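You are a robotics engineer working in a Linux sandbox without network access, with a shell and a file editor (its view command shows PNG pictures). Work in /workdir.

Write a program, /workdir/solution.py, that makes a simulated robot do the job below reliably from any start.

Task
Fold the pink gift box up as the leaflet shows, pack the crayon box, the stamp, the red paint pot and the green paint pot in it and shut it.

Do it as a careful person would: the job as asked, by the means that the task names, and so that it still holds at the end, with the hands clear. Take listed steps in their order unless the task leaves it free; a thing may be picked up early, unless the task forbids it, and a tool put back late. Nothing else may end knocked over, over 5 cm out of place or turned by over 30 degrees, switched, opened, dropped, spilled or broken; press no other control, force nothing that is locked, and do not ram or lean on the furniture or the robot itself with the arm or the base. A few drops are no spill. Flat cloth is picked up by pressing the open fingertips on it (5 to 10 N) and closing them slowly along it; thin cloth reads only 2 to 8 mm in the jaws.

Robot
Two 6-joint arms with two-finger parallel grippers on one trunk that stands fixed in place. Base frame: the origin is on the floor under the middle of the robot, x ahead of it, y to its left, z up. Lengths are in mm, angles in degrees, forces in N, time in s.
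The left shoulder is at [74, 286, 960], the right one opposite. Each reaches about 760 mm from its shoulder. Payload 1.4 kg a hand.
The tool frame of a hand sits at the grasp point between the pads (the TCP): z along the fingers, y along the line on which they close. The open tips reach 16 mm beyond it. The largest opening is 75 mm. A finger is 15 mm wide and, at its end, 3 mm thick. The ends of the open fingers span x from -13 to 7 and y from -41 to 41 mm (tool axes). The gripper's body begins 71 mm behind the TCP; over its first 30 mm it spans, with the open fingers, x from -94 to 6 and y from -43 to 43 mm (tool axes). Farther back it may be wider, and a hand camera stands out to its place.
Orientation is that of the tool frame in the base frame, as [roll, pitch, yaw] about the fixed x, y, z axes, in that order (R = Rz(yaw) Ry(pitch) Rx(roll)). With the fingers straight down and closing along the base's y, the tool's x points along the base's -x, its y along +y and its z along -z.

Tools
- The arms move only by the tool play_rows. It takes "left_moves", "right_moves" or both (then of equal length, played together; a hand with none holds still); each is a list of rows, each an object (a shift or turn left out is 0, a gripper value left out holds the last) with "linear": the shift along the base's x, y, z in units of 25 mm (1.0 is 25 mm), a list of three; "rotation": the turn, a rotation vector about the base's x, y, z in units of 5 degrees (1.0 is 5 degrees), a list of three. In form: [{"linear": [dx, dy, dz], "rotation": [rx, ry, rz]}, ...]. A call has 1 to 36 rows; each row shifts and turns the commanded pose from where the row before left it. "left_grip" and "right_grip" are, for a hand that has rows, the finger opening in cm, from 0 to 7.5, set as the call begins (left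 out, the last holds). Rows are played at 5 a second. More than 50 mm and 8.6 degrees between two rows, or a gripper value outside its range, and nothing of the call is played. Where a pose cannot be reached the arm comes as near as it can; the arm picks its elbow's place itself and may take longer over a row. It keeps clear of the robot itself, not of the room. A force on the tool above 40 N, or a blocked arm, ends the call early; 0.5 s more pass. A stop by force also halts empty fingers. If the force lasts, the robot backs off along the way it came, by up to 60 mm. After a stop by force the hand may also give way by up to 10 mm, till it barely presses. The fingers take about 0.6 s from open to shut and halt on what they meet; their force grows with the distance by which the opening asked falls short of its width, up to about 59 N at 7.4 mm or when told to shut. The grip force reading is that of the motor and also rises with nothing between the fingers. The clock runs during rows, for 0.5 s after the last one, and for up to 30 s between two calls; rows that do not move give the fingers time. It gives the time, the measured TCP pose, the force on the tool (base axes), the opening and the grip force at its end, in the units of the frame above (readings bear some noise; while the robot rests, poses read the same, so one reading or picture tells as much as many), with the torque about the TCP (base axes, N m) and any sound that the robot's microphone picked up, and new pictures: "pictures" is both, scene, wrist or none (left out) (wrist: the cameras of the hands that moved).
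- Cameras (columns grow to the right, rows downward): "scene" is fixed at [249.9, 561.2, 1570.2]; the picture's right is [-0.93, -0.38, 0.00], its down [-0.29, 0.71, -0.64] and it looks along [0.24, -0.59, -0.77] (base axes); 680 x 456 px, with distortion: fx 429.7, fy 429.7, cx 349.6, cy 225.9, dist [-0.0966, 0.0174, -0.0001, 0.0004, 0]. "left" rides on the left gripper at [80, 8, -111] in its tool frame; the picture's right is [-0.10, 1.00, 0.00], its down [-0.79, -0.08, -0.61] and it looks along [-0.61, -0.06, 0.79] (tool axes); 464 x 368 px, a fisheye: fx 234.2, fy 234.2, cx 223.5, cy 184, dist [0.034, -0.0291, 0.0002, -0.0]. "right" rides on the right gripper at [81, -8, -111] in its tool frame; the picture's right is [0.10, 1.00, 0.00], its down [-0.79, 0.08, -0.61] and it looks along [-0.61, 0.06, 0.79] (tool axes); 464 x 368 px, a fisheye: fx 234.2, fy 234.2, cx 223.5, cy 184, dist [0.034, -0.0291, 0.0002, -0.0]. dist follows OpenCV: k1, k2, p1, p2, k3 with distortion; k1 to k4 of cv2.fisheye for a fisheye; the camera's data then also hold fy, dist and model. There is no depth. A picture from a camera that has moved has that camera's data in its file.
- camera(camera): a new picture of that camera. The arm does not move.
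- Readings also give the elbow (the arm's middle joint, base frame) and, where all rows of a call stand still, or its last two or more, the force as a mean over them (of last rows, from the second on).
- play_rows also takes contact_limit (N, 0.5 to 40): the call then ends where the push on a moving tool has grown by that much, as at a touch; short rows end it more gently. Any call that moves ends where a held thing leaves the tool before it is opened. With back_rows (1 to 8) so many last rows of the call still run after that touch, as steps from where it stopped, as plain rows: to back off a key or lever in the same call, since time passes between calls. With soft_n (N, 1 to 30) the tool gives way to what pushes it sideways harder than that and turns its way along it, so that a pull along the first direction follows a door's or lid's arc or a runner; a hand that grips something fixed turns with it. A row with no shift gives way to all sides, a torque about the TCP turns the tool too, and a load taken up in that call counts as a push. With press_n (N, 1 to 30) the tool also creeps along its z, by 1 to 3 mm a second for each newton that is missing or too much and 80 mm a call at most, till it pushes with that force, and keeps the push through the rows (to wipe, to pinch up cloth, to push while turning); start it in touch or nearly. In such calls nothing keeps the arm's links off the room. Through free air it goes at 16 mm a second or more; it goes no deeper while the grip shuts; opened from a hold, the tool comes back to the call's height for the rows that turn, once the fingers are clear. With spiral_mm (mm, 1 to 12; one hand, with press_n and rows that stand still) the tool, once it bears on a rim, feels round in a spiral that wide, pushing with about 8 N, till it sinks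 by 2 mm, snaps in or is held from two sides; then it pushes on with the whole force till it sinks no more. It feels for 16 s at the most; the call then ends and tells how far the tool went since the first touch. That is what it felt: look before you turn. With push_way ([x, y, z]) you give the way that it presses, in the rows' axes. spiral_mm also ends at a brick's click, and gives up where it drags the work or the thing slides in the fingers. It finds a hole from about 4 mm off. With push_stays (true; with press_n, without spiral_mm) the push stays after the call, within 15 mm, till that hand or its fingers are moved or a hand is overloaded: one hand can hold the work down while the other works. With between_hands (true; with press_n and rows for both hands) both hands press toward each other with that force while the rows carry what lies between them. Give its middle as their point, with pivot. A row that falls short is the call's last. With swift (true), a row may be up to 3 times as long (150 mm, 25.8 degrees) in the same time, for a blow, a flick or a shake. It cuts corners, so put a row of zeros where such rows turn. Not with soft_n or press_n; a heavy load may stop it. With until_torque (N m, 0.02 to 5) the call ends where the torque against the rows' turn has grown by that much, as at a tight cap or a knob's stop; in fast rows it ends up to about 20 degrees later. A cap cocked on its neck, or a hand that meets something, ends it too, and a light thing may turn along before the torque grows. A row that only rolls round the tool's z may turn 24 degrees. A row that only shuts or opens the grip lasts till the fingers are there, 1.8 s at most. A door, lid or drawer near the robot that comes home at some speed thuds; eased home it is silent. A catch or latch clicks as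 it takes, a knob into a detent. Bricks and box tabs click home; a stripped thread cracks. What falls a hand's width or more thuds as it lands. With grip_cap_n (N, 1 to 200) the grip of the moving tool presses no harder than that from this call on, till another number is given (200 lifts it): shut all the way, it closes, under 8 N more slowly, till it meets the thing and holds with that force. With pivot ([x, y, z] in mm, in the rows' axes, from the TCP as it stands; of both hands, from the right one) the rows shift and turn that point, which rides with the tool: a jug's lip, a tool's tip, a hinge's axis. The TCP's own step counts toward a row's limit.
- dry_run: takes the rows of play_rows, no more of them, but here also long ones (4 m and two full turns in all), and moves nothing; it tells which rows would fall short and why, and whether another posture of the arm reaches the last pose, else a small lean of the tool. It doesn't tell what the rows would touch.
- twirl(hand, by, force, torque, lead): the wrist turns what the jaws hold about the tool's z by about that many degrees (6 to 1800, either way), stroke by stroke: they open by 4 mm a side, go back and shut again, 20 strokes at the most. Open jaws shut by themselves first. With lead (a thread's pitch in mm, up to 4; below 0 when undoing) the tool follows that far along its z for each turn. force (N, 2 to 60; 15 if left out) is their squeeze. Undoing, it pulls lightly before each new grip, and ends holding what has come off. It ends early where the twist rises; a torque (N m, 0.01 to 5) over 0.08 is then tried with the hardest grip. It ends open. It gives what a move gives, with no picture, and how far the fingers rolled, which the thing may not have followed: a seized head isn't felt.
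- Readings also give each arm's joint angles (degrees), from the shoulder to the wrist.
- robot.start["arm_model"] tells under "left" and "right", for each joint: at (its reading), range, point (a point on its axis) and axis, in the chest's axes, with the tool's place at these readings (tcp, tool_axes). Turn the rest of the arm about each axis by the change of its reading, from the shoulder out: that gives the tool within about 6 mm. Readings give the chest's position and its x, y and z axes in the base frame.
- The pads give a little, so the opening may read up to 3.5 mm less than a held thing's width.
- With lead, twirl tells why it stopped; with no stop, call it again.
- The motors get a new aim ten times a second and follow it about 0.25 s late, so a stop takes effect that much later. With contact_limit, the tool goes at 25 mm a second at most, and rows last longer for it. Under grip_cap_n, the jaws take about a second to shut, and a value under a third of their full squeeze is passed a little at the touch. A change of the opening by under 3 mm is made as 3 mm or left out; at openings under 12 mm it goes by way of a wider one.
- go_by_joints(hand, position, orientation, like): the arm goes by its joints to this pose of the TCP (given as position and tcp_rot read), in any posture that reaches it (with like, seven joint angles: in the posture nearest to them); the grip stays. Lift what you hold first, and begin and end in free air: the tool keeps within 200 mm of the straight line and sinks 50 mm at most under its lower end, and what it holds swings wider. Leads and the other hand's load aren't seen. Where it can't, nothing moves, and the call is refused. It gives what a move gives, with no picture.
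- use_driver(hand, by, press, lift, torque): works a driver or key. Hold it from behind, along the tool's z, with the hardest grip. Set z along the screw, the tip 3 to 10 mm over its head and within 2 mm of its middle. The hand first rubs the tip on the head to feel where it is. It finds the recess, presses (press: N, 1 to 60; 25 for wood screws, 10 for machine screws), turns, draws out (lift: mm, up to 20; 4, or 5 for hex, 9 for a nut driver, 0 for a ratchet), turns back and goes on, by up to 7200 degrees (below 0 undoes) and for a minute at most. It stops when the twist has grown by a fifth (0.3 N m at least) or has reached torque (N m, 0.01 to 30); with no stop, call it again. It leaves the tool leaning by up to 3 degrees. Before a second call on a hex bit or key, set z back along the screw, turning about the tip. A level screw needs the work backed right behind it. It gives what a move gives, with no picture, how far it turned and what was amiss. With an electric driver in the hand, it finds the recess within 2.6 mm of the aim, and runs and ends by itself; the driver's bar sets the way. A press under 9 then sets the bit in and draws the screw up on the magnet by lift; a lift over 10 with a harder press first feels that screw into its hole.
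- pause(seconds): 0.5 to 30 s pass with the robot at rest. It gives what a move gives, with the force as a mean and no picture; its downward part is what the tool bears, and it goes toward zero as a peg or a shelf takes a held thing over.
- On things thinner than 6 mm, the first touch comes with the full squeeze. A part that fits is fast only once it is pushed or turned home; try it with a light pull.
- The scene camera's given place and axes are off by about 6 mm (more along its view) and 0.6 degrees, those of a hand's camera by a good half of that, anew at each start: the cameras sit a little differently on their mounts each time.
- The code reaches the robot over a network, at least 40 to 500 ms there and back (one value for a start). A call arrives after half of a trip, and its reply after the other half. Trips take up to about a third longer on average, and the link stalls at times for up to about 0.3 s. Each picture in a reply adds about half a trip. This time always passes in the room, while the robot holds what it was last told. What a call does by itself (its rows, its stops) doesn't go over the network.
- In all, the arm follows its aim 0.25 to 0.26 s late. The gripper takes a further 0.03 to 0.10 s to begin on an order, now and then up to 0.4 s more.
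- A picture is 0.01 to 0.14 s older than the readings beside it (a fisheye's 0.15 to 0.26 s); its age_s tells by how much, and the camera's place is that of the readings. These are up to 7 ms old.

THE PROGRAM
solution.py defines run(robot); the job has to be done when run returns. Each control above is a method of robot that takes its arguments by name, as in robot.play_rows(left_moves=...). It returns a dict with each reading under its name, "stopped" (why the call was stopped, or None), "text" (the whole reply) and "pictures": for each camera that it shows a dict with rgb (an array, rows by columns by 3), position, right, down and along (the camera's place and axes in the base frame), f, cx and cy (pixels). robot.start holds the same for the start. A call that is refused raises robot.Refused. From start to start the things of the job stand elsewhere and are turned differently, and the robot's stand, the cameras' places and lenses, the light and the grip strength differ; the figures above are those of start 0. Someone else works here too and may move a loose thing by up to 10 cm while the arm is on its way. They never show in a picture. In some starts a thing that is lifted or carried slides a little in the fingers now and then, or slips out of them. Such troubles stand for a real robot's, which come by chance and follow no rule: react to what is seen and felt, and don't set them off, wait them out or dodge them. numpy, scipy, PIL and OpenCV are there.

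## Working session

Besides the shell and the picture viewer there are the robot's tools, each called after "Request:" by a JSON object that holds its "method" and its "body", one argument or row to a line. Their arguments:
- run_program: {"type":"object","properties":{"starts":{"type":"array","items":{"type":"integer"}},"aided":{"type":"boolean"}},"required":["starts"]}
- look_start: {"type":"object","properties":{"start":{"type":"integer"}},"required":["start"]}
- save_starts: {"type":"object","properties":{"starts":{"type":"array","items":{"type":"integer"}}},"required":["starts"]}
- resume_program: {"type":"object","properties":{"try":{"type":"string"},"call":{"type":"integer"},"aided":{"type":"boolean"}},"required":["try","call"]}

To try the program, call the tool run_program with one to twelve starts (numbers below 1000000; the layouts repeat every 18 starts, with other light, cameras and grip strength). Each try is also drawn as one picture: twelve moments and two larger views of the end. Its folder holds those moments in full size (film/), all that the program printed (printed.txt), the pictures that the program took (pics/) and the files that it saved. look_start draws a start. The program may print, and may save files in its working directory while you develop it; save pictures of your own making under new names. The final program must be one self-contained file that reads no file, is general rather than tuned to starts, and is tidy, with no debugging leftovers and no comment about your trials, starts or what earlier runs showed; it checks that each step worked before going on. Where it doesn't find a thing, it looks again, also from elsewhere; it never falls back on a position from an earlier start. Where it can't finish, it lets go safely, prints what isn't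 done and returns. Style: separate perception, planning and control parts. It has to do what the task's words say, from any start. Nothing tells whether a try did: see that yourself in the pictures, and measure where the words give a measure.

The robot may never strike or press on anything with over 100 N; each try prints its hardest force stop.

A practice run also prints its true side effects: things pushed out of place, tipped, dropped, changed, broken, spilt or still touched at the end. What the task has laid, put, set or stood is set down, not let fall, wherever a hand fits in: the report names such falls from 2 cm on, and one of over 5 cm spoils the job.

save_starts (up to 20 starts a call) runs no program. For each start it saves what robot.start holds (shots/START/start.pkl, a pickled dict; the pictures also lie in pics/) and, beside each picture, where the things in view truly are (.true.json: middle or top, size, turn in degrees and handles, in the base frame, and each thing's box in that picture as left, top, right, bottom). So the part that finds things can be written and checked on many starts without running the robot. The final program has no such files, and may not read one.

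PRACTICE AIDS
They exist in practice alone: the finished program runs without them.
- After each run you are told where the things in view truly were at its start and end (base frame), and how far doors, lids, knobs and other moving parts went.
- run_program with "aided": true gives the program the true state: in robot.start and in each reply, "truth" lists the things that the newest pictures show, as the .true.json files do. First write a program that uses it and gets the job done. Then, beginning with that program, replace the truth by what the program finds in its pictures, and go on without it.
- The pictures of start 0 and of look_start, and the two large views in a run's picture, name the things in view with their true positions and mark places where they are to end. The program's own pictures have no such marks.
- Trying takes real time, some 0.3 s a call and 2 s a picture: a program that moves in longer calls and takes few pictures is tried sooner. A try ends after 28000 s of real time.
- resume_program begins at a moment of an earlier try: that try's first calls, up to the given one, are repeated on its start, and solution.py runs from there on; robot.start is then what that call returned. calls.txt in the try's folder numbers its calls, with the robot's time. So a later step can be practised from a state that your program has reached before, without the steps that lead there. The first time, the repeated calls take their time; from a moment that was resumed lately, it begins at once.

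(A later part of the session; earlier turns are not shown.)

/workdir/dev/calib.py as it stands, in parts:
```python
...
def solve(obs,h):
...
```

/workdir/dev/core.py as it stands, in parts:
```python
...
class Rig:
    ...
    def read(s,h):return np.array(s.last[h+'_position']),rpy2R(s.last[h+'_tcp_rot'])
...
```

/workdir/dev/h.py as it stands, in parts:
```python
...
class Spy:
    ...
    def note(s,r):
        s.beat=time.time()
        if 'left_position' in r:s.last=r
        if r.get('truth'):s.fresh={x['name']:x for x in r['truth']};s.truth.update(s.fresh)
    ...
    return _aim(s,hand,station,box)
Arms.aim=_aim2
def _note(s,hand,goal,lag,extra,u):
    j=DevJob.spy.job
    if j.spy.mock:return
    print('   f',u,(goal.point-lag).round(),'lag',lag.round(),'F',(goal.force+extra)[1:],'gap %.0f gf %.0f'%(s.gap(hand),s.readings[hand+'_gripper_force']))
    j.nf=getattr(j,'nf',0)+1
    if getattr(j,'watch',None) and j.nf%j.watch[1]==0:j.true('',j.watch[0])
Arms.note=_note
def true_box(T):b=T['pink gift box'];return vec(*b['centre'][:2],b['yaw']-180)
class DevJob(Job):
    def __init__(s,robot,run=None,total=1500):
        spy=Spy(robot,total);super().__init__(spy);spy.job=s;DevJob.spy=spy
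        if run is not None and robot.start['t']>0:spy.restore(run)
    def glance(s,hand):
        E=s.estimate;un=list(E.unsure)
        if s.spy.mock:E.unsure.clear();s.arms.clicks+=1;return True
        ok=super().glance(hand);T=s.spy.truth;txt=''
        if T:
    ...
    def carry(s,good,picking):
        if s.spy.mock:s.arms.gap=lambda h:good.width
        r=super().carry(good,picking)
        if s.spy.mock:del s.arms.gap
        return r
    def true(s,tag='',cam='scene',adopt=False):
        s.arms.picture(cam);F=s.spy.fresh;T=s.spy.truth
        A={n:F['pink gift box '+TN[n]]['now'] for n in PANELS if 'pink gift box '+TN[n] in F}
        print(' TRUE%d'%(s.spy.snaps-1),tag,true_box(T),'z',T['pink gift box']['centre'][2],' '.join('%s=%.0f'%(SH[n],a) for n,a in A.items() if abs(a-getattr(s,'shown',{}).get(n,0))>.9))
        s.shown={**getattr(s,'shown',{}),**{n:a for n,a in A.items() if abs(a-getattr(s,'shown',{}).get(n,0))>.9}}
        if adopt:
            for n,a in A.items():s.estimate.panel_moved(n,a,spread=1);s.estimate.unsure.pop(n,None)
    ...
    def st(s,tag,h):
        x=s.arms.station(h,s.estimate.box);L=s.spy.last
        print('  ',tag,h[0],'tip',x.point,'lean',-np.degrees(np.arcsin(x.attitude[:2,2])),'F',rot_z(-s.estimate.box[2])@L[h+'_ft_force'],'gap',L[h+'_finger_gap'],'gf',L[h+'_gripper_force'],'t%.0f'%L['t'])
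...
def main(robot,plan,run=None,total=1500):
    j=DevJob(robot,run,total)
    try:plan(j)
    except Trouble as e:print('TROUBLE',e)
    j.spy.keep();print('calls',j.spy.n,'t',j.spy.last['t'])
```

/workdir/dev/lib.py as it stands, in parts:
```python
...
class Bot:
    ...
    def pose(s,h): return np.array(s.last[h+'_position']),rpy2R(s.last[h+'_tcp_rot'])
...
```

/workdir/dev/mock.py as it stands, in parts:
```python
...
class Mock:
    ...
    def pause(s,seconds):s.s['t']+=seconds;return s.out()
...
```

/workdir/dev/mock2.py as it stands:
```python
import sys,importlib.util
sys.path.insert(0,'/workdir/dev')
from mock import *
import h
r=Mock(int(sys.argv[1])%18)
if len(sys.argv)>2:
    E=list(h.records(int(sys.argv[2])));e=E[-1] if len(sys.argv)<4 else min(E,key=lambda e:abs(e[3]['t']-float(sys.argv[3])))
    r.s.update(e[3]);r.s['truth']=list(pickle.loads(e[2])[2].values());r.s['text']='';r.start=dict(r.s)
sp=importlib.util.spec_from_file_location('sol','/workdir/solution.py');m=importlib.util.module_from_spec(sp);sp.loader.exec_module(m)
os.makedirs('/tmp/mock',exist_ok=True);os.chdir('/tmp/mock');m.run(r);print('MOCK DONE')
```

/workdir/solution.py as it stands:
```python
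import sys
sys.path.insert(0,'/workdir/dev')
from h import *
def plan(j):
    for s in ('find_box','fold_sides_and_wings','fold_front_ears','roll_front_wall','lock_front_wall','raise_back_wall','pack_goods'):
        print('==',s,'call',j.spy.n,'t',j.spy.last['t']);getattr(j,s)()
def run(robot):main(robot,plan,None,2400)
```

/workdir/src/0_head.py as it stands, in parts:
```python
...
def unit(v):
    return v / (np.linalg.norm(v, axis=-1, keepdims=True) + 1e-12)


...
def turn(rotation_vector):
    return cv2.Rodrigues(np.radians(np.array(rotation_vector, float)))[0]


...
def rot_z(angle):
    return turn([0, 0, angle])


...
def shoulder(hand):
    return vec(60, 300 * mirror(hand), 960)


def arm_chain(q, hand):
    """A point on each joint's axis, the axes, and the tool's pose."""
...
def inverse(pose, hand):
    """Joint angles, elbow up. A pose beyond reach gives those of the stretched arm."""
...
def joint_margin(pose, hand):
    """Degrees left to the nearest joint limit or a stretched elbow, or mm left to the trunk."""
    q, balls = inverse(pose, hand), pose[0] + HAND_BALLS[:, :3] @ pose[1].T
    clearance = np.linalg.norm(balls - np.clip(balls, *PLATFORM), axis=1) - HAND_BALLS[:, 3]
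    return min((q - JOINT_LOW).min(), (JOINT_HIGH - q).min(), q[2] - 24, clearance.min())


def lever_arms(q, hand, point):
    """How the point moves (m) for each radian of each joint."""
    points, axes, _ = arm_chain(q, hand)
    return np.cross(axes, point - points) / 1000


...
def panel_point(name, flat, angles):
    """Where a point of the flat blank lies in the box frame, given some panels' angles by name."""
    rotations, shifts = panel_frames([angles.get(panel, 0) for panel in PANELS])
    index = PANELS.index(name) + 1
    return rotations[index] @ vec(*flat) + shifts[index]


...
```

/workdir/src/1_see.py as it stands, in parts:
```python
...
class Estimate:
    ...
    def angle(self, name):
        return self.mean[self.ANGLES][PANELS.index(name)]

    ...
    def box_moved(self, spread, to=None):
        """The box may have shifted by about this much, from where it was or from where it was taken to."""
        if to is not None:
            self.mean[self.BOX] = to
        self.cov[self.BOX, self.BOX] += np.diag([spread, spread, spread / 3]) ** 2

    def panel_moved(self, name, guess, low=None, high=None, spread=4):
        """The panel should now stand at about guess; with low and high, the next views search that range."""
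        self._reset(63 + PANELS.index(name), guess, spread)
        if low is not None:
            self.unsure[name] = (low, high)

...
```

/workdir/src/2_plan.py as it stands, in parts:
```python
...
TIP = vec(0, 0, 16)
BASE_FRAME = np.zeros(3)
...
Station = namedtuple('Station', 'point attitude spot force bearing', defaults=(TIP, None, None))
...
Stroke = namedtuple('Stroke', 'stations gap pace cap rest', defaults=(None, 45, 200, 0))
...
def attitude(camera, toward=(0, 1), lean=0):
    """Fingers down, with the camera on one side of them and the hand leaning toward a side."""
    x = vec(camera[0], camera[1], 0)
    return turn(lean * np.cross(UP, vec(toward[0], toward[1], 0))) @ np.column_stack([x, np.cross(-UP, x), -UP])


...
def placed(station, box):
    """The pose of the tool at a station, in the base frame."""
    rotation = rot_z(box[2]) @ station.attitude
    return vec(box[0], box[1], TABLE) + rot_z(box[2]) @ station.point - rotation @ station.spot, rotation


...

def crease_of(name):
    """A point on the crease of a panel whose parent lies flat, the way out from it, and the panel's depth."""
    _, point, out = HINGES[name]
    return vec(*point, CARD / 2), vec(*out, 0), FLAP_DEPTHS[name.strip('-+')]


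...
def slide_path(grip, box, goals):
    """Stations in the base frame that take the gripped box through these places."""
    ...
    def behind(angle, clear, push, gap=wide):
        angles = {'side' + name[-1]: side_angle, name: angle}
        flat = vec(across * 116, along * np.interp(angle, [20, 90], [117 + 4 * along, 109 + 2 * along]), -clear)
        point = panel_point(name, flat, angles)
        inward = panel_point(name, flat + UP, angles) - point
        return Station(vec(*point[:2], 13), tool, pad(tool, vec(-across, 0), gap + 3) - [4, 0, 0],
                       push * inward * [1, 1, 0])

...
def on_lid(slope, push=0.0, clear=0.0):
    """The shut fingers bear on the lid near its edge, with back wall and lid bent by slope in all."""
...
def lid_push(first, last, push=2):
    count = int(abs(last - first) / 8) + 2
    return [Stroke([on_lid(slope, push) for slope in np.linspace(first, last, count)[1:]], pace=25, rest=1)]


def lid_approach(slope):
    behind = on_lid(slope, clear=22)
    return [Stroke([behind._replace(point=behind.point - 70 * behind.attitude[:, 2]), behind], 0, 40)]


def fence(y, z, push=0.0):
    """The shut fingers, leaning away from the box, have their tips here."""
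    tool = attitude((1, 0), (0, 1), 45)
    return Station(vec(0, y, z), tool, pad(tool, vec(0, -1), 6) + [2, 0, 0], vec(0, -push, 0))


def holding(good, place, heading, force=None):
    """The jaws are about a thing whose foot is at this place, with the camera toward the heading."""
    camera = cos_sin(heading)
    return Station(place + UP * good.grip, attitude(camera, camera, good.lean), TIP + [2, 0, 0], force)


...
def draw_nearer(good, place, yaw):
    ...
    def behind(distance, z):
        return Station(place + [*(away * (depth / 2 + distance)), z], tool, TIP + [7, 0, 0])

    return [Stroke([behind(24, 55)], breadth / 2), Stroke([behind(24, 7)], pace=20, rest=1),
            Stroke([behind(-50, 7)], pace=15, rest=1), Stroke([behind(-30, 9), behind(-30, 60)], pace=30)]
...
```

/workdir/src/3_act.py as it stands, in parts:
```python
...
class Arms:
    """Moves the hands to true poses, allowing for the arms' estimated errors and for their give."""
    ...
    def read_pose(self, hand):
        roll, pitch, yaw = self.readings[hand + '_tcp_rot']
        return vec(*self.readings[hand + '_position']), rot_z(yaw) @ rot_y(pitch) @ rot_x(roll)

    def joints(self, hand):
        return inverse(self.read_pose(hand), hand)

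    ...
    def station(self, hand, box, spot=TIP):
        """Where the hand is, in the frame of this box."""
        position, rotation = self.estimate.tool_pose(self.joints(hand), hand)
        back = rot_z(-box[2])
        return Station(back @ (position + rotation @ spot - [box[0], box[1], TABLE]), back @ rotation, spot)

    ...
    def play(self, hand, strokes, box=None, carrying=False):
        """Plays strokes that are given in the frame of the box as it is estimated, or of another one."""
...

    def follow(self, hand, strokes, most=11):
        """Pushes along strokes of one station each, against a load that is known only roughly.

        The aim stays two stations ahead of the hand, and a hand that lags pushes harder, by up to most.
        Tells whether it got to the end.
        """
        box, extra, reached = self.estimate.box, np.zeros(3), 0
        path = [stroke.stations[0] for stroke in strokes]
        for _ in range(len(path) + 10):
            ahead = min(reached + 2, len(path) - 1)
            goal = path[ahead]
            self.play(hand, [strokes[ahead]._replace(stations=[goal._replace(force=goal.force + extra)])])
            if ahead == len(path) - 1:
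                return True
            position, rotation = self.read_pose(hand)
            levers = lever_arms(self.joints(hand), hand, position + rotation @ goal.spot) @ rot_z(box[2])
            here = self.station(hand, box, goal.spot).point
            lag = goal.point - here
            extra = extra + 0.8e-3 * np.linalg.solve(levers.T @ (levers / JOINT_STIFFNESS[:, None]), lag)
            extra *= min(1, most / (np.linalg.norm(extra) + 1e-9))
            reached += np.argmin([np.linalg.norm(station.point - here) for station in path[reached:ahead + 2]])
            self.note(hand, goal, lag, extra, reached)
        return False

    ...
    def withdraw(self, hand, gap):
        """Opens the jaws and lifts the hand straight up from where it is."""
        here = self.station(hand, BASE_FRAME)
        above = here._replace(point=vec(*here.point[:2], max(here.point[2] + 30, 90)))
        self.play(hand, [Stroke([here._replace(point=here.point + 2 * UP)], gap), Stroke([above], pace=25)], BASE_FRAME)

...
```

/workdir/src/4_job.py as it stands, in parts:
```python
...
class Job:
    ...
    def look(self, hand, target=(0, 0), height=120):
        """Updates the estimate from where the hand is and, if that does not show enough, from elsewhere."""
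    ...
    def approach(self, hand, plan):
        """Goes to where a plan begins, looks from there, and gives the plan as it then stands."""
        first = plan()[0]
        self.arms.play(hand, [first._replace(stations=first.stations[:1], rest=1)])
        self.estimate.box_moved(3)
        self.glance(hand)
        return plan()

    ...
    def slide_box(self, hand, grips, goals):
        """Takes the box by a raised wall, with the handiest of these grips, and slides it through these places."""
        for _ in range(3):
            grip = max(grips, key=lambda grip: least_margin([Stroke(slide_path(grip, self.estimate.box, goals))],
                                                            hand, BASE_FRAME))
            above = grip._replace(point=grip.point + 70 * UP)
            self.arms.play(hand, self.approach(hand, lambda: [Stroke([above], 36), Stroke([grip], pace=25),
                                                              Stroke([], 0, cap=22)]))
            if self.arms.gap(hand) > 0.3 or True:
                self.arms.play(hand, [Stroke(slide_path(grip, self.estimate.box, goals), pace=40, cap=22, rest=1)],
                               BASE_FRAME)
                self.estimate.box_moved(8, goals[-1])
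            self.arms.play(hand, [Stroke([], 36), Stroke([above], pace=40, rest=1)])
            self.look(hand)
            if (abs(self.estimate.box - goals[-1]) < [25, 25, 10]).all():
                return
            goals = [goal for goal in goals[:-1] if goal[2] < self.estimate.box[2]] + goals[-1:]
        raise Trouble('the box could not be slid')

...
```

```bash
cd /workdir; python3 - <<'E'
p='dev/h.py';s=open(p).read()
s=s.replace("""        if s.spy.mock:s.arms.gap=lambda h:good.width
        r=super().carry(good,picking)
        if s.spy.mock:del s.arms.gap
""","""        g=Arms.gap
        if s.spy.mock:Arms.gap=lambda s,h:good.width
        r=super().carry(good,picking);Arms.gap=g
""")
open(p,'w').write(s)
E
cat > dev/all.sh <<'E'
#!/bin/bash
cd /workdir
for i in ${@:-0 1 2 3 4 5 6 7 8 9 10 11 12 13 14 15 16 17}; do echo "--- $i $(timeout 100 python3 dev/mock2.py $i 2>&1 | grep -v -e '^==' -e 'MOCK DONE' -e 'mock: unr' | awk '{k=$1$2$4$5; if(!(k in s)){print; s[k]=1}}' | tail -6)"; done
E
chmod +x dev/all.sh; time dev/all.sh
```

```text
--- 0 calls 306 t 439.8999999999995
--- 1 calls 302 t 430.69999999999953
--- 2 calls 302 t 425.8999999999995
--- 3 calls 302 t 425.09999999999957
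--- 4 calls 300 t 422.8999999999995
--- 5    MARGIN right -10.2 [ 648.  -197.7   63. ] [10.5 79.3 13.8 62.4 95.3 11.4]
calls 306 t 441.49999999999955
--- 6 calls 302 t 427.09999999999957
--- 7 calls 302 t 430.8999999999996
--- 8 calls 302 t 434.4999999999995
--- 9    MARGIN left 1.4 [-50.2   0.    2.6] [ 26.7  72.   45.   86.6  81.7 -71.7]
calls 300 t 423.8999999999995
--- 10 calls 302 t 433.8999999999995
--- 11 calls 302 t 428.29999999999956
--- 12 calls 302 t 432.29999999999956
--- 13    MARGIN right -10.2 [ 651.1 -184.5   63. ] [11.1 79.5 13.8 61.8 90.   0.1]
calls 306 t 442.29999999999956
--- 14    MARGIN left 1.1 [-50.2   0.    2.6] [ 15.9  75.4  38.4  86.9  75.7 -56.7]
   MARGIN left -10.2 [-88.3   0.   88.2] [ 16.3  76.2  13.8  95.8  88.3 -73.8]
   MARGIN right -10.2 [ 648.9 -244.6   63. ] [ 5.8 79.2 13.8 62.3 93.7  8. ]
   MARGIN right -1.9 [  0.  -33.   69.6] [47.8 74.1 22.1 83.9 90.  47.8]
calls 304 t 429.4999999999996
--- 15    MARGIN right -10.2 [ 669.5 -282.    63. ] [ 1.4 79.6 13.8 61.8 87.2 -6. ]
calls 306 t 437.49999999999955
--- 16    MARGIN left 0.7 [-88.3   0.   88.2] [ 16.5  67.8  30.6  87.3  88.3 -73.6]
calls 302 t 430.29999999999956
--- 17 calls 302 t 433.6999999999995
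real	0m51.867s
user	0m51.581s
sys	0m4.590s
```

```bash
cd /workdir; python3 - <<'E'
p='src/2_plan.py';s=open(p).read()
s=s.replace('''def crease_of(name):''','''def within_reach(station, hand, box):
    """The station, with the hand leaning toward its shoulder as far as it takes to get there."""
    toward = rot_z(-box[2]) @ unit((shoulder(hand) - placed(station, box)[0]) * [1, 1, 0])
    leaning = [station._replace(attitude=turn(lean * np.cross(UP, toward)) @ station.attitude)
               for lean in range(0, 25, 4)]
    return max(leaning, key=lambda choice: min(joint_margin(placed(choice, box), hand), 8))


def crease_of(name):''')
s=s.replace('''        return Station(place + [*(away * (depth / 2 + distance)), z], tool, TIP + [7, 0, 0])

    return [Stroke([behind(24, 55)]''','''        station = Station(place + [*(away * (depth / 2 + distance)), z], tool, TIP + [7, 0, 0])
        return within_reach(station, 'right', BASE_FRAME)

    return [Stroke([behind(24, 55)]''')
open(p,'w').write(s)
p='src/4_job.py';s=open(p).read()
old=s[s.index("            above = grip._replace"):s.index("            self.look(hand)\n            if (abs(self.estimate.box")]
new='''            def above():
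                return within_reach(grip._replace(point=grip.point + 70 * UP), hand, self.estimate.box)

            self.arms.play(hand, self.approach(hand, lambda: [Stroke([above()], 36), Stroke([grip], pace=25),
                                                              Stroke([], 0, cap=22)]))
            self.arms.play(hand, [Stroke(slide_path(grip, self.estimate.box, goals), pace=40, cap=22, rest=1)],
                           BASE_FRAME)
            self.estimate.box_moved(8, goals[-1])
            self.arms.play(hand, [Stroke([], 36), Stroke([above()], pace=40, rest=1)])
'''
s=s.replace(old,new)
open(p,'w').write(s)
p='src/3_act.py';s=open(p).read()
s=s.replace("above = here._replace(point=vec(*here.point[:2], max(here.point[2] + 30, 90)))","above = within_reach(here._replace(point=vec(*here.point[:2], max(here.point[2] + 30, 90))), hand, BASE_FRAME)")
open(p,'w').write(s)
E
dev/all.sh 5 13 14 15 16 0
```

```text
--- 5 calls 306 t 441.49999999999955
--- 13 calls 306 t 442.29999999999956
--- 14    MARGIN left 1.1 [-50.2   0.    2.6] [ 15.9  75.4  38.4  86.9  75.7 -56.7]
   MARGIN right -1.9 [  0.  -33.   69.6] [47.8 74.1 22.1 83.9 90.  47.8]
calls 304 t 429.2999999999996
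--- 15 calls 306 t 437.49999999999955
--- 16 calls 302 t 430.29999999999956
--- 0 calls 306 t 439.8999999999995
```

```bash
cd /workdir; for r in 067 068 069; do echo "#### $r"; cut -c1-170 runs/${r}_*/printed.txt | head -60; done
```

```text
#### 067
restored 0.2
   lid l tip [-1.1 16.6 70.4] lean [ -0.1 -17.5] F [ 2.6 -3.8  5.6] gap 0.0 gf 36.3 t677
 TRUE0 170 [ 358.   52. -180.] z 741.0 front=89 top=92 inner=87 back=91 lid=74 flap=92 s-=90 s+=89 fe+=90 w+=90
   near r tip [ 0.6 79.8 55.8] lean [-0.2 44.9] F [-0.5  0.3 -0.6] gap 0.0 gf 40.4 t679
   tuck r tip [-2.4 70.6 60.6] lean [ 0.1 45.5] F [1.7 4.4 0. ] gap 0.0 gf 40.7 t681
   lid l tip [-1.1 16.5 70.5] lean [ -0.1 -17.4] F [ 3.  -3.8  6.4] gap 0.0 gf 36.1 t681
 TRUE1 tuck [ 358.   52. -180.] z 741.0 front=89 top=92 inner=87 back=90 lid=74 flap=92 s-=90 s+=89 fe+=90 w+=90
   tuck r tip [-3.1 69.7 61.1] lean [ 0.1 45.6] F [0.  4.2 0.9] gap 0.0 gf 41.2 t683
   lid l tip [-1.1 16.4 70.5] lean [ -0.1 -17.4] F [ 1.8 -2.8  6.4] gap 0.0 gf 36.6 t683
 TRUE2 tuck [ 358.   52. -180.] z 741.0 front=90 top=92 inner=87 back=90 lid=75 flap=93 s-=90 s+=89 fe+=90 w+=90
   tuck r tip [-3.  68.7 62.2] lean [ 0.2 45.9] F [-0.8  5.8  0.9] gap 0.0 gf 40.8 t685
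   lid l tip [-1.  15.7 70.4] lean [ -0.1 -17.2] F [ 2.1 -3.4  5.6] gap 0.0 gf 36.1 t685
 TRUE3 tuck [ 358.   52. -180.] z 741.0 front=90 top=92 inner=87 back=90 lid=76 flap=93 s-=90 s+=89 fe+=91 w+=90
   tuck r tip [-2.8 66.2 65. ] lean [ 0.1 46.6] F [-0.5  6.8  0.1] gap 0.0 gf 40.5 t687
   lid l tip [-1.1 13.6 70. ] lean [ -0.1 -16.7] F [ 1.1 -4.6  7. ] gap 0.0 gf 36.3 t687
 TRUE4 tuck [ 358.   52. -180.] z 741.0 front=90 top=92 inner=87 back=86 lid=79 flap=89 s-=90 s+=89 fe+=91 w+=90
   lid l tip [-0.9 13.2 69.2] lean [ -0.2 -16.1] F [ 2.  -4.8 11.6] gap 0.0 gf 36.0 t688
   tuck r tip [-2.8 66.  65.2] lean [ 0.1 46.7] F [-0.5  7.1  1. ] gap 0.0 gf 41.0 t688
 TRUE5 175 [ 358.   53. -180.] z 741.0 front=90 top=92 inner=87 back=86 lid=80 flap=88 s-=90 s+=89 fe+=90 w+=90
 TRUE6 out [ 358.   53. -180.] z 741.0 front=89 top=92 inner=87 back=86 lid=80 flap=88 s-=90 s+=89 fe+=90 w+=89
   lid l tip [-1.  14.4 68.6] lean [ -0.2 -16. ] F [ 3.8 -5.7 14.3] gap 0.0 gf 36.3 t693
 TRUE7 181 [ 358.   52. -180.] z 741.0 front=89 top=92 inner=87 back=87 lid=78 flap=89 s-=90 s+=89 fe+=90 w+=89
   lid l tip [-0.9 14.3 68.2] lean [ -0.5 -15.7] F [ 2.  -4.5 17.9] gap 0.0 gf 36.5 t695
 TRUE8 press [ 358.   52. -180.] z 741.0 front=89 top=92 inner=87 back=88 lid=78 flap=89 s-=90 s+=89 fe+=90 w+=89
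   lid l tip [-0.3 13.8 66.8] lean [ -0.8 -15.4] F [ 0.4 -4.9 22.5] gap 0.0 gf 36.3 t697
 TRUE9 press [ 358.   52. -180.] z 741.0 front=89 top=92 inner=87 back=87 lid=78 flap=89 s-=90 s+=89 fe+=90 w+=89
   lid l tip [ 2.1 11.7 63.4] lean [ -1.3 -14.7] F [-0.1 -4.6 28.5] gap 0.0 gf 36.1 t700
 TRUE10 press [ 358.   52. -180.] z 741.0 front=89 top=92 inner=87 back=86 lid=80 flap=87 s-=90 s+=89 fe+=90 w+=89
 TRUE11 off [ 358.   52. -180.] z 741.0 front=89 top=92 inner=87 back=90 lid=76 flap=92 s-=90 s+=89 fe+=90 w+=89
 TRUE12 off [ 358.   52. -180.] z 741.0 front=89 top=92 inner=87 back=50 lid=46 flap=92 s+=89 fe+=90 be+=86 w+=89
 TRUE13  [ 358.   52. -180.] z 741.0 front=89 top=92 inner=87 back=50 lid=46 flap=92 fe+=90 be+=86 w-=88 w+=89
calls 30 t 706.6
#### 068
restored 0.2
   lid l tip [-1.5 15.4 80.5] lean [ -0.1 -18.8] F [-0.  -1.   3.1] gap 0.0 gf 36.6 t676
 TRUE0 160 [ 358.   53. -180.] z 741.0 front=89 top=92 inner=88 back=90 lid=69 flap=92 s-=90 s+=89 fe+=90 w+=90
   near r tip [-0.1 75.1 73.7] lean [-0.1 45. ] F [2.7 2.6 1.1] gap 0.0 gf 40.5 t678
   tuck r tip [-0.6 60.5 78. ] lean [-0.1 46. ] F [1.6 3.  1.4] gap 0.0 gf 41.0 t680
 TRUE1 tuck [ 358.   53. -180.] z 741.0 back=89 lid=70 flap=111
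   lid l tip [-1.2 13.1 67.7] lean [ -0.3 -16.7] F [-0.9 -0.9  1.9] gap 0.0 gf 35.8 t683
   tuck r tip [-1.4 56.9 77.2] lean [ 0.1 46.7] F [1.  1.9 1.5] gap 0.0 gf 40.8 t683
 TRUE2 164 [ 358.   57. -180.] z 741.0 back=86 lid=82 flap=93 be+=89
   lid l tip [ 0.3 14.4 60.7] lean [ -0.5 -16.1] F [ 0.6 -0.4  1.2] gap 0.0 gf 36.3 t686
   tuck r tip [-2.1 52.7 71.2] lean [ 0.2 47.1] F [-5.3 -0.4 -2. ] gap 0.0 gf 40.9 t686
 TRUE3 168 [ 358.   57. -180.] z 741.0 back=88 lid=84
   lid l tip [ 0.4 15.  53.2] lean [ -0.5 -15.3] F [-1.2  0.4  1.2] gap 0.0 gf 35.6 t689
   tuck r tip [-3.6 52.3 67. ] lean [ 0.3 47.2] F [0.5 0.9 0.9] gap 0.0 gf 40.7 t689
 TRUE4 172 [ 358.   57. -180.] z 741.0 lid=89
 TRUE5 out [ 358.   57. -180.] z 741.0 
   lid l tip [ 0.6 15.  43.1] lean [ -0.5 -14.4] F [ 2.1 -2.6  3. ] gap 0.0 gf 35.7 t693
 TRUE6 181 [ 358.   57. -180.] z 741.0 lid=94 be+=90
   lid l tip [ 0.3 14.3 42.4] lean [ -0.5 -14.2] F [ 2.5 -2.3  5.7] gap 0.0 gf 36.6 t695
 TRUE7 press [ 358.   57. -180.] z 741.0 
   lid l tip [ 0.7 13.5 41.1] lean [ -0.5 -13.9] F [ 0.4 -1.2  9.4] gap 0.0 gf 36.4 t698
 TRUE8 press [ 358.   57. -180.] z 741.0 
   lid l tip [ 1.2 13.3 40.2] lean [ -0.7 -13.5] F [ 0.5  0.7 15.4] gap 0.0 gf 36.0 t700
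 TRUE9 press [ 358.   57. -180.] z 741.0 
 TRUE10 off [ 358.   57. -180.] z 741.0 lid=90
 TRUE11 off [ 358.   57. -180.] z 741.0 back=52 lid=57 be+=87
 TRUE12  [ 358.   57. -180.] z 741.0 be-=87 w-=88
calls 30 t 706.8
#### 069
restored 0.2
   tuck r tip [-0.7 62.5 71.9] lean [ 0.  45.7] F [4.3 3.9 1.2] gap 0.0 gf 40.7 t679
 TRUE0 tuck [ 358.   53. -180.] z 741.0 front=89 top=92 inner=88 back=90 lid=69 flap=108 s-=90 s+=89 fe+=90 w+=90
 TRUE1 166 [ 358.   53. -180.] z 741.0 back=86 lid=82 flap=101
 TRUE2 fence [ 358.   54. -180.] z 741.0 flap=93 be+=89
   lid l tip [-1.5 19.5 57.6] lean [ -0.2 -16.4] F [-0.2 -0.4  1.1] gap 0.0 gf 35.9 t686
 TRUE3 172 [ 358.   54. -180.] z 741.0 back=90 lid=84 flap=95
   lid l tip [-1.3 20.1 50.2] lean [ -0.  -15.9] F [ 1.3 -1.5  1.5] gap 0.0 gf 36.4 t688
 TRUE4 176 [ 358.   54. -180.] z 741.0 lid=88 flap=93
   lid l tip [-1.  21.4 45.3] lean [ -0.1 -15.8] F [ 0.9 -1.   0.9] gap 0.0 gf 36.5 t690
 TRUE5 178 [ 358.   54. -180.] z 741.0 lid=91
   lid l tip [-1.3 21.5 43.3] lean [ -0.1 -15.8] F [-0.2 -1.4  2.7] gap 0.0 gf 36.3 t693
 TRUE6 180 [ 358.   54. -180.] z 741.0 lid=92
   lid l tip [-1.1 22.2 42.9] lean [ -0.1 -15.8] F [ 0.8 -3.9  5.1] gap 0.0 gf 36.7 t695
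 TRUE7 180 [ 358.   54. -180.] z 741.0 
   lid l tip [-1.  23.7 42. ] lean [ -0.1 -16. ] F [ 0.3 -5.1  8. ] gap 0.0 gf 36.0 t697
 TRUE8 180 [ 358.   54. -180.] z 741.0 
   lid l tip [-2.2 21.2 44.2] lean [ -0.3 -15.7] F [-0.5  0.  -0.2] gap 0.0 gf 36.0 t792
 TRUE9 off [ 358.   53. -180.] z 741.0 
   lid l tip [-1.5 20.7 48.6] lean [ -0.4 -15.6] F [-0.  -0.1 -0.1] gap 0.0 gf 36.3 t794
 TRUE10 off [ 358.   53. -180.] z 741.0 back=89 lid=91
   lid l tip [-1.4 19.7 53.3] lean [ -0.5 -15.4] F [-0.5  0.1 -0.7] gap 0.0 gf 36.3 t796
 TRUE11 off [ 358.   53. -180.] z 741.0 back=88 lid=89
   lid l tip [-0.6 19.3 57.4] lean [ -0.5 -15.4] F [ 0.   0.6 -0.8] gap 0.0 gf 35.7 t798
 TRUE12 off [ 358.   53. -180.] z 741.0 lid=87
   lid l tip [-0.1 18.3 66.5] lean [ -0.8 -15.1] F [ 0.2 -1.2 -1.4] gap 0.0 gf 35.9 t800
 TRUE13 off [ 358.   54. -180.] z 741.0 back=86 lid=83
 TRUE14 off [ 358.   54. -180.] z 741.0 back=52 lid=56 be+=86
 TRUE15  [ 358.   54. -180.] z 741.0 w-=88
calls 38 t 803.6
```

```bash
cd /workdir; python3 - <<'E'
p='src/2_plan.py';s=open(p).read()
s=s.replace('''def holding(good''','''CREASE_STIFFNESS = 3.6      # N mm for each degree by which a long crease would spring back


def on_flap(slope, flap, relaxed, clear=0.0):
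    """Those fingertips bear on the flap and hold both it and the lid at these angles. The flap rests at relaxed."""
    angles = {'back': 87, 'lid': slope - 87, 'flap': flap}
    point = panel_point('flap', (0, -288.7, -3 - clear), angles)
    levers = [point - panel_point('lid', (0, y, 0), angles) for y in (-264.7, -121.6)]
    springs = vec(min(flap - relaxed, 0.31 * flap + 12), min(3 * (flap - relaxed), 35))
    force = np.linalg.solve([[z, -y] for _, y, z in levers], CREASE_STIFFNESS * springs)
    return Station(point, attitude((1, 0), (0, 1), 45), TIP + [2, 0, 0], vec(0, *force))


def back_stop(force):
    """The shut fingers stand on the table behind the back wall: the strokes that begin the hold, and that end it."""
    tool = attitude((1, 0), (0, -1), 6)

    def behind(y, z, force=None):
        return Station(vec(0, y, z), tool, TIP + [2, 0, 0], force)

    pressing = [behind(-83, 0, -UP * force * k) for k in (0.05, 0.25, 0.5, 0.75, 1)]
    return ([Stroke([behind(-60, 130), behind(-106, 90), behind(-106, 12)], 0, 35),
             Stroke([behind(-83, 8)], pace=12, rest=1), Stroke(pressing, pace=25)],
            [Stroke(pressing[::-2] + [behind(-100, 15), behind(-106, 90), behind(-60, 130)], pace=35)])


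def holding(good''')
open(p,'w').write(s)
p='src/3_act.py';s=open(p).read()
old=s[s.index("            position, rotation = self.read_pose(hand)\n            levers"):s.index("            reached += ")]
s=s.replace(old,'''            here, extra = self._make_up(hand, goal, box, extra, most)
''')
s=s.replace("self.note(hand, goal, lag, extra, reached)","self.note(hand, goal, goal.point - here, extra, reached)")
s=s.replace('''    def follow(self''','''    def _make_up(self, hand, goal, box, extra, most):
        """Where the hand has got to, and the extra force that makes up for most of its lag."""
        position, rotation = self.read_pose(hand)
        levers = lever_arms(self.joints(hand), hand, position + rotation @ goal.spot) @ rot_z(box[2])
        here = self.station(hand, box, goal.spot).point
        extra = extra + 0.8e-3 * np.linalg.solve(levers.T @ (levers / JOINT_STIFFNESS[:, None]), goal.point - here)
        return here, extra * min(1, most / (np.linalg.norm(extra) + 1e-9))

    def steer(self, hand, stations, extra, most=6):
        """Goes to one station after another, making up for each lag at the next. Gives the extra force so learnt."""
        for goal in stations:
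            self.play(hand, [Stroke([goal._replace(force=goal.force + extra)], pace=10, rest=1)])
            here, extra = self._make_up(hand, goal, self.estimate.box, extra, most)
            self.note(hand, goal, goal.point - here, extra, 0)
        return extra

    def follow(self''')
open(p,'w').write(s)
E
cat > solution.py <<'E'
import sys
sys.path.insert(0,'/workdir/dev')
from h import *
def shut(j):
    A=j.arms;E=j.estimate
    A.play('right',[Stroke([fence(100,110),fence(95,40)],0,35),Stroke([fence(79,38)],pace=15)])
    A.play('left',lid_approach(55)+lid_push(55,155))
    E.panel_moved('back',89,spread=2);E.panel_moved('lid',66,55,80);E.box_moved(3)
    f0=E.angle('flap');print('f0',f0)
    A.play('right',[Stroke([fence(108,62),fence(112,100),on_flap(155,f0,f0,16)],pace=25,rest=1)])
    j.glance('right');j.true('near')
    x=A.steer('right',[on_flap(155,f0,f0),on_flap(156,f0+10,f0),on_flap(157,f0+18,f0)],np.zeros(3));j.true('over')
    print('== hand-over call',j.spy.n)
    A.play('left',[Stroke([on_lid(155,clear=30)],pace=20)]);j.true('l off')
    b,e=back_stop(22);A.play('left',b);j.st('stop','left');j.true('stop')
    for sl,f in((158,75),(159,85),(160,94),(160,101),(162,102),(164,102),(166,102),(168,101),(170,100)):
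        x=A.steer('right',[on_flap(sl,f,f0)],x);j.true('%d/%d'%(sl,f),'right')
    A.play('right',[Stroke([on_flap(170,92,92)],pace=10,rest=1)]);j.true('relax')
    A.play('left',e+lid_approach(168)+lid_push(166,171));j.true('l on')
    A.play('right',[Stroke([fence(100,75),fence(110,110)],pace=20)])
    A.play('left',lid_push(171,181,4));j.true('pressed')
    A.play('left',[Stroke([on_lid(180,clear=6)],pace=10),Stroke([on_lid(180,clear=70)],pace=20,rest=3)]);j.true('off')
    j.spy.pause(seconds=20);j.true('later')
def plan(j):
    for s in ('find_box','fold_sides_and_wings','fold_front_ears','roll_front_wall','lock_front_wall','raise_back_wall','pack_goods'):
        print('==',s,'call',j.spy.n,'t',j.spy.last['t']);getattr(j,s)()
    print('== shut call',j.spy.n);shut(j)
def run(robot):main(robot,plan,None,2400)
E
dev/all.sh 0 11 14; timeout 20 python3 - <<'E'
import sys;sys.path.insert(0,'/workdir/dev')
from h import *
for sl,f in((155,46),(156,56),(157,64),(158,75),(159,85),(160,94),(160,101),(162,102),(164,102),(166,102),(168,101),(170,100)):
    s=on_flap(sl,f,46);print(sl,f,s.point,s.force,panel_point('flap',(0,-300.5,-1.3),{'back':87,'lid':sl-87,'flap':f}))
E
```

```text
--- 0  TRUE14 relax [468. 160. -21.] z 741.0 
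 TRUE15 l on [468. 160. -21.] z 741.0 
 TRUE16 pressed [468. 160. -21.] z 741.0 
 TRUE17 off [468. 160. -21.] z 741.0 
 TRUE18 later [468. 160. -21.] z 741.0 
calls 354 t 498.1999999999993
--- 11  TRUE14 relax [ 401.  124. -359.] z 741.0 
 TRUE15 l on [ 401.  124. -359.] z 741.0 
 TRUE16 pressed [ 401.  124. -359.] z 741.0 
 TRUE17 off [ 401.  124. -359.] z 741.0 
 TRUE18 later [ 401.  124. -359.] z 741.0 
calls 350 t 486.59999999999934
--- 14  TRUE14 relax [ 497.  198. -340.] z 741.0 
 TRUE15 l on [ 497.  198. -340.] z 741.0 
 TRUE16 pressed [ 497.  198. -340.] z 741.0 
 TRUE17 off [ 497.  198. -340.] z 741.0 
 TRUE18 later [ 497.  198. -340.] z 741.0 
calls 352 t 487.5999999999994
155 46 [  0.   74.2 100.9] [ 0.  0. -0.] [ 0.  84.6 95.1]
156 56 [ 0.  73.7 94.3] [ 0.  -1.2 -1.1] [ 0.  82.8 86.6]
157 64 [ 0.  72.9 88.7] [ 0.  -2.5 -1.5] [ 0.  80.6 79.6]
158 75 [ 0.  70.6 82.5] [ 0.  -4.2 -1.9] [ 0.  76.3 72. ]
159 85 [ 0.  67.9 77.3] [ 0.  -5.5 -2. ] [ 0.  71.5 65.9]
160 94 [ 0.  65.  72.9] [ 0.  -5.8 -2. ] [ 0.  66.6 61.1]
160 101 [ 0.  62.2 71.9] [ 0.  -6.1 -2. ] [ 0.  62.4 60. ]
162 102 [ 0.  62.6 66.9] [ 0.  -6.2 -1.8] [ 0.  62.2 55. ]
164 102 [ 0.  63.3 61.9] [ 0.  -6.3 -1.6] [ 0.  62.4 50.1]
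166 102 [ 0.  63.7 57. ] [ 0.  -6.4 -1.4] [ 0.  62.4 45.1]
168 101 [ 0.  64.4 52. ] [ 0.  -6.3 -1.1] [ 0.  62.9 40.2]
170 100 [ 0.  65.  47.1] [ 0.  -6.3 -0.9] [ 0.  63.3 35.3]
```

```bash
cd /workdir; sed -i "s/-e 'mock: unr'/-e 'mock: unr' -e TRUE -e ' tip \\\\['/" dev/all.sh; dev/all.sh 0 11 14 17
```

```text
--- 0 f0 35.55
calls 354 t 498.1999999999993
--- 11 f0 35.55
calls 350 t 486.59999999999934
--- 14    MARGIN left 1.1 [-50.2   0.    2.6] [ 15.9  75.4  38.4  86.9  75.7 -56.7]
   MARGIN right -1.9 [  0.  -33.   69.6] [47.8 74.1 22.1 83.9 90.  47.8]
f0 35.55
calls 352 t 487.5999999999994
--- 17 f0 35.55
calls 350 t 491.99999999999926
```

Request:
{"method": "run_program", "body": {
  "starts": [0],
  "aided": true
}}

```text
start 0: the program ran to its end; ended at 301 s after 219 calls; force stops 0; side effects: none; picture: runs/070_start0/film.png
truly, at the start (base frame, mm): pink gift box middle [468.0, 160.0, 741.0], turned 159.0 degrees; crayon box middle [592.0, -303.0, 757.0], turned -87.0 degrees; pink gift box inside top [468.0, 158.0, 743.0], turned 159.0 degrees; stamp middle [427.0, -302.0, 758.0], turned -96.0 degrees; red paint pot middle [510.0, -264.0, 763.0], turned -110.0 degrees; green paint pot middle [510.0, -340.0, 763.0], turned -70.0 degrees; pink gift box right lid wing middle [305.0, 13.0, 741.0], turned to 0.0 degrees (shut 90.0, open 0.0); pink gift box right back ear middle [331.0, 107.0, 741.0], turned to 0.0 degrees (shut 90.0, open 0.0); pink gift box lid middle [398.0, -21.0, 741.0], turned to 0.0 degrees (shut 90.0, open 0.0); pink gift box back wall middle [432.0, 67.0, 741.0], turned to -0.0 degrees (shut 90.0, open 0.0); pink gift box lid flap middle [366.0, -104.0, 741.0], turned to 0.0 degrees (shut 90.0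, open 0.0); pink gift box right side middle [367.0, 199.0, 741.0], turned to 0.0 degrees (shut 90.0, open 0.0); pink gift box left lid wing middle [490.0, -59.0, 741.0], turned to 0.0 degrees (shut 90.0, open 0.0); pink gift box left back ear middle [534.0, 28.0, 741.0], turned to 0.0 degrees (shut 90.0, open 0.0); pink gift box right front ear middle [404.0, 294.0, 741.0], turned to -0.0 degrees (shut 90.0, open 0.0); pink gift box left side middle [570.0, 120.0, 741.0], turned to 0.0 degrees (shut 90.0, open 0.0)
truly, at the end (base frame, mm): pink gift box middle [366.0, 127.0, 742.0], turned -1.0 degrees; crayon box middle [592.0, -303.0, 757.0], turned -87.0 degrees; pink gift box inside top [366.0, 128.0, 743.0], turned -1.0 degrees; stamp middle [427.0, -302.0, 758.0], turned -96.0 degrees; red paint pot middle [510.0, -264.0, 763.0], turned -110.0 degrees; green paint pot middle [510.0, -340.0, 763.0], turned -70.0 degrees; pink gift box left side middle [274.0, 128.0, 763.0], turned to 74.8 degrees (shut 90.0, open 0.0); pink gift box left back ear middle [275.0, 227.0, 763.0], turned to 0.7 degrees (shut 90.0, open 0.0); pink gift box left front ear middle [272.0, 26.0, 763.0], turned to 0.7 degrees (shut 90.0, open 0.0); pink gift box inner wall middle [364.0, -24.0, 742.0], turned to 0.0 degrees (shut 90.0, open 0.0); pink gift box back wall middle [367.0, 226.0, 742.0], turned to -0.0 degrees (shut 90.0, open 0.0); pink gift box front wall middle [365.0, 27.0, 742.0], turned to 0.0 degrees (shut 90.0, open 0.0); pink gift box wall top middle [364.0, 1.0, 742.0], turned to 0.0 degrees (shut 90.0, open 0.0); pink gift box right front ear middle [459.0, 23.0, 763.0], turned to -0.3 degrees (shut 90.0, open 0.0); pink gift box right side middle [460.0, 125.0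, 763.0], turned to 70.9 degrees (shut 90.0, open 0.0); pink gift box left lid wing middle [286.0, 324.0, 759.0], turned to 86.5 degrees (shut 90.0, open 0.0)
truly, parts that move: pink gift box right lid wing turns from 90 (shut) to 0 (open) degrees: 0 at the start, 0 to 168.3 on the way, 86.7 at the end; pink gift box right back ear turns from 90 (shut) to 0 (open) degrees: 0 at the start, -5.6 to 0 on the way, -0.3 at the end; pink gift box lid turns from 90 (shut) to 0 (open) degrees: 0 at the start, 0 to 0.1 on the way, 0 at the end; pink gift box back wall turns from 90 (shut) to 0 (open) degrees: -0 at the start, -0.1 to 0.3 on the way, -0 at the end; pink gift box lid flap turns from 90 (shut) to 0 (open) degrees: 0 at the start, 0 to 91.9 on the way, 43.5 at the end; pink gift box right side turns from 90 (shut) to 0 (open) degrees: 0 at the start, 0 to 137.7 on the way, 70.9 at the end; pink gift box left lid wing turns from 90 (shut) to 0 (open) degrees: 0 at the start, 0 to 168.1 on the way, 86.5 at the end; pink gift box left back ear turns from 90 (shut) to 0 (open) degrees: 0 at the start, -11.2 to 0.7 on the way, 0.7 at the end
== find_box call 0 t 0.0
 see1 t2 l ok 191/195 [-4.1  8.   1.4] 
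 see2 t6 l ok 147/150 [-6.5 11.   0.1] 
 see3 t9 l ok 154/165 [-5.9 12.8  0.9] 
 see4 t12 l ok 85/87 [-5.9 12.5  0.8] 
 see5 t16 l ok 180/191 [-5.9 12.5  0.9] 
== fold_sides_and_wings call 11 t 15.8
 see6 t19 l ok 94/101 [-6.6 14.5  0.8] 
 see7 t29 l ok 100/105 [-7.5 13.6  0.8] s- 16/15 
 see8 t38 l ok 100/105 [-8.4 13.6  0.9] s- 27/25 
 see9 t48 l ok 100/105 [-5.8 14.   1. ] s- 33/34 
 see10 t63 l ok 101/105 [-9.6 13.1  1.2] s- 68/67 
 see11 t77 l ok 101/104 [-10.3  13.7   1. ] s- 74/72 
 see12 t78 l ok 135/140 [-9.9 14.   1.2] 
 see13 t87 l ok 116/120 [-13.8  13.    0.3] 
 see14 t93 l ok 86/89 [-12.7  12.    0.7] 
 see15 t102 l ok 75/79 [-11.3  11.7   1.3] w- 22/20 
 see16 t111 l ok 78/81 [-11.6  11.8   1.1] w- 42/41 
 see17 t127 l ok 81/85 [-11.4  12.1   0.8] w- 88/87 
 see18 t133 l ok 117/120 [-13.2  12.7   0.7] 
 see19 t146 l ok 134/137 [-4.6  9.3  1.4] 
 see20 t148 l ok 92/94 [-7.4 10.5  1.5] 
 see21 t158 l ok 76/78 [-6.8 11.   1.2] s+ 13/14 
 see22 t167 l ok 76/78 [-7.6 11.3  1.2] s+ 24/23 
 see23 t176 l ok 74/78 [-7.2 11.5  0.9] s+ 27/29 
 see24 t185 l ok 74/78 [-6.3 12.3  1.2] s+ 32/34 
 see25 t194 l ok 79/81 [-7.  11.8  0.8] s+ 38/39 
 see26 t208 l ok 77/81 [-6.4 10.6  1.5] s+ 69/69 
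 see27 t222 l ok 80/85 [-7.  11.6  1.5] s+ 75/75 
 see28 t228 l ok 72/76 [-7.3 12.5  1.7] 
 see29 t237 l ok 64/67 [-6.1 10.9  0.9] w+ 20/20 
 see30 t246 l ok 65/68 [-6.4 11.3  1.2] w+ 40/39 
 see31 t261 l ok 84/89 [-6.8 10.6  1.9] w+ 89/87 
 see32 t265 l ok 116/125 [-7.3 12.1  1.3] 
 see33 t274 l ok 101/116 [-6.7 12.4  1.8] flap 22/22 
 see34 t284 l ok 112/122 [-7.3 12.8  1.7] flap 44/44 
 see35 t287 l ok 122/126 [-7.7 11.5  1.3] 
 see36 t296 l ok 93/99 [-6.2  9.9  1.4] 
== fold_front_ears call 216 t 295.9
   >> 217 right hand out of reach, approached as far as the arm can: row 14 (row 14: the arm would meet the other arm; short by 27.0 mm and 7.0 degrees)
   >> 217 the left forearm leant on something, up to 5 N
   >> 219 right hand out of reach, approached as far as the arm can: row 1 (row 1: the arm would meet the other arm; short by 14.0 mm and 0.0 degrees)
TROUBLE the right hand was halted (out of reach)
calls 219 t 301.0
```

```bash
cd /workdir; python3 - <<'E'
p='dev/h.py';s=open(p).read()
s=s.replace("Arms.aim=_aim2","""Arms.aim=_aim2
def balls(pose,hand):
    P=arm_chain(inverse(pose,hand),hand)[0];B=[np.c_[pose[0]+HAND_BALLS[:,:3]@pose[1].T,HAND_BALLS[:,3]]]
    for a,b,r in((1,2,42),(2,3,36),(3,4,36)):B.append(np.c_[np.linspace(P[a],P[b],8),np.full(8,r)])
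    return np.vstack(B)
def apart(L,R):
    a,b=balls(L,'left'),balls(R,'right');return (np.linalg.norm(a[:,None,:3]-b[None,:,:3],axis=-1)-a[:,None,3]-b[None,:,3]).min()
_rows0=Arms._rows
def _rows2(s,hand,poses,pace):
    rows=_rows0(s,hand,poses,pace)
    if DevJob.spy.mock:
        P,R=s.command[hand];o=s.command['left' if hand=='right' else 'right'];m=999
        for r in rows:
            P=P+25*vec(*r['linear']);R=turn(5*vec(*r['rotation']))@R;m=min(m,apart((P,R),o) if hand=='left' else apart(o,(P,R)))
        if m<int(os.environ.get('NEAR',15)):print('   NEAR',hand,[f.name for f in __import__('traceback').extract_stack() if '4_job' in f.filename or 'solution' in f.filename][2:],round(m),P)
    return rows
Arms._rows=_rows2""")
open(p,'w').write(s)
E
NEAR=50 timeout 100 python3 dev/mock2.py 0 2>&1 | grep -e NEAR -e '==' | cut -c1-150
```

```text
== find_box call 0 t 0.0
== fold_sides_and_wings call 6 t 13.299999999999999
== fold_front_ears call 151 t 209.79999999999995
   NEAR right ['fold_front_ears', 'learn_arm', 'view_from'] -21 [330.9   9.7 886. ]
   NEAR right ['fold_front_ears', 'learn_arm', 'view_from'] -23 [365.5  10.  855. ]
   NEAR right ['fold_front_ears', 'learn_arm', 'view_from'] 11 [376.3 -36.2 845. ]
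   NEAR right ['fold_front_ears', 'learn_arm', 'view_from'] 26 [369.3   6.1 836. ]
   NEAR right ['fold_front_ears'] 39 [ 318. -195.  906.]
== roll_front_wall call 191 t 277.1999999999998
   NEAR left ['roll_front_wall', 'let_go'] 17 [293.8 181.8 862.3]
   NEAR left ['roll_front_wall'] 25 [358. 305. 886.]
== lock_front_wall call 217 t 307.5999999999997
== raise_back_wall call 221 t 315.5999999999997
== pack_goods call 262 t 373.09999999999974
== shut call 306
   NEAR right ['shut'] 48 [360.  -31.2 856.6]
   NEAR right ['shut'] 46 [359.1 -29.9 847.9]
   NEAR right ['shut'] 44 [359.6 -27.8 844.5]
== hand-over call 316
   NEAR left ['shut'] 50 [360.   48.7 844. ]
   NEAR left ['shut'] 33 [358.8  45.  812.6]
   NEAR right ['shut'] 43 [360.  -68.4 859.2]
```

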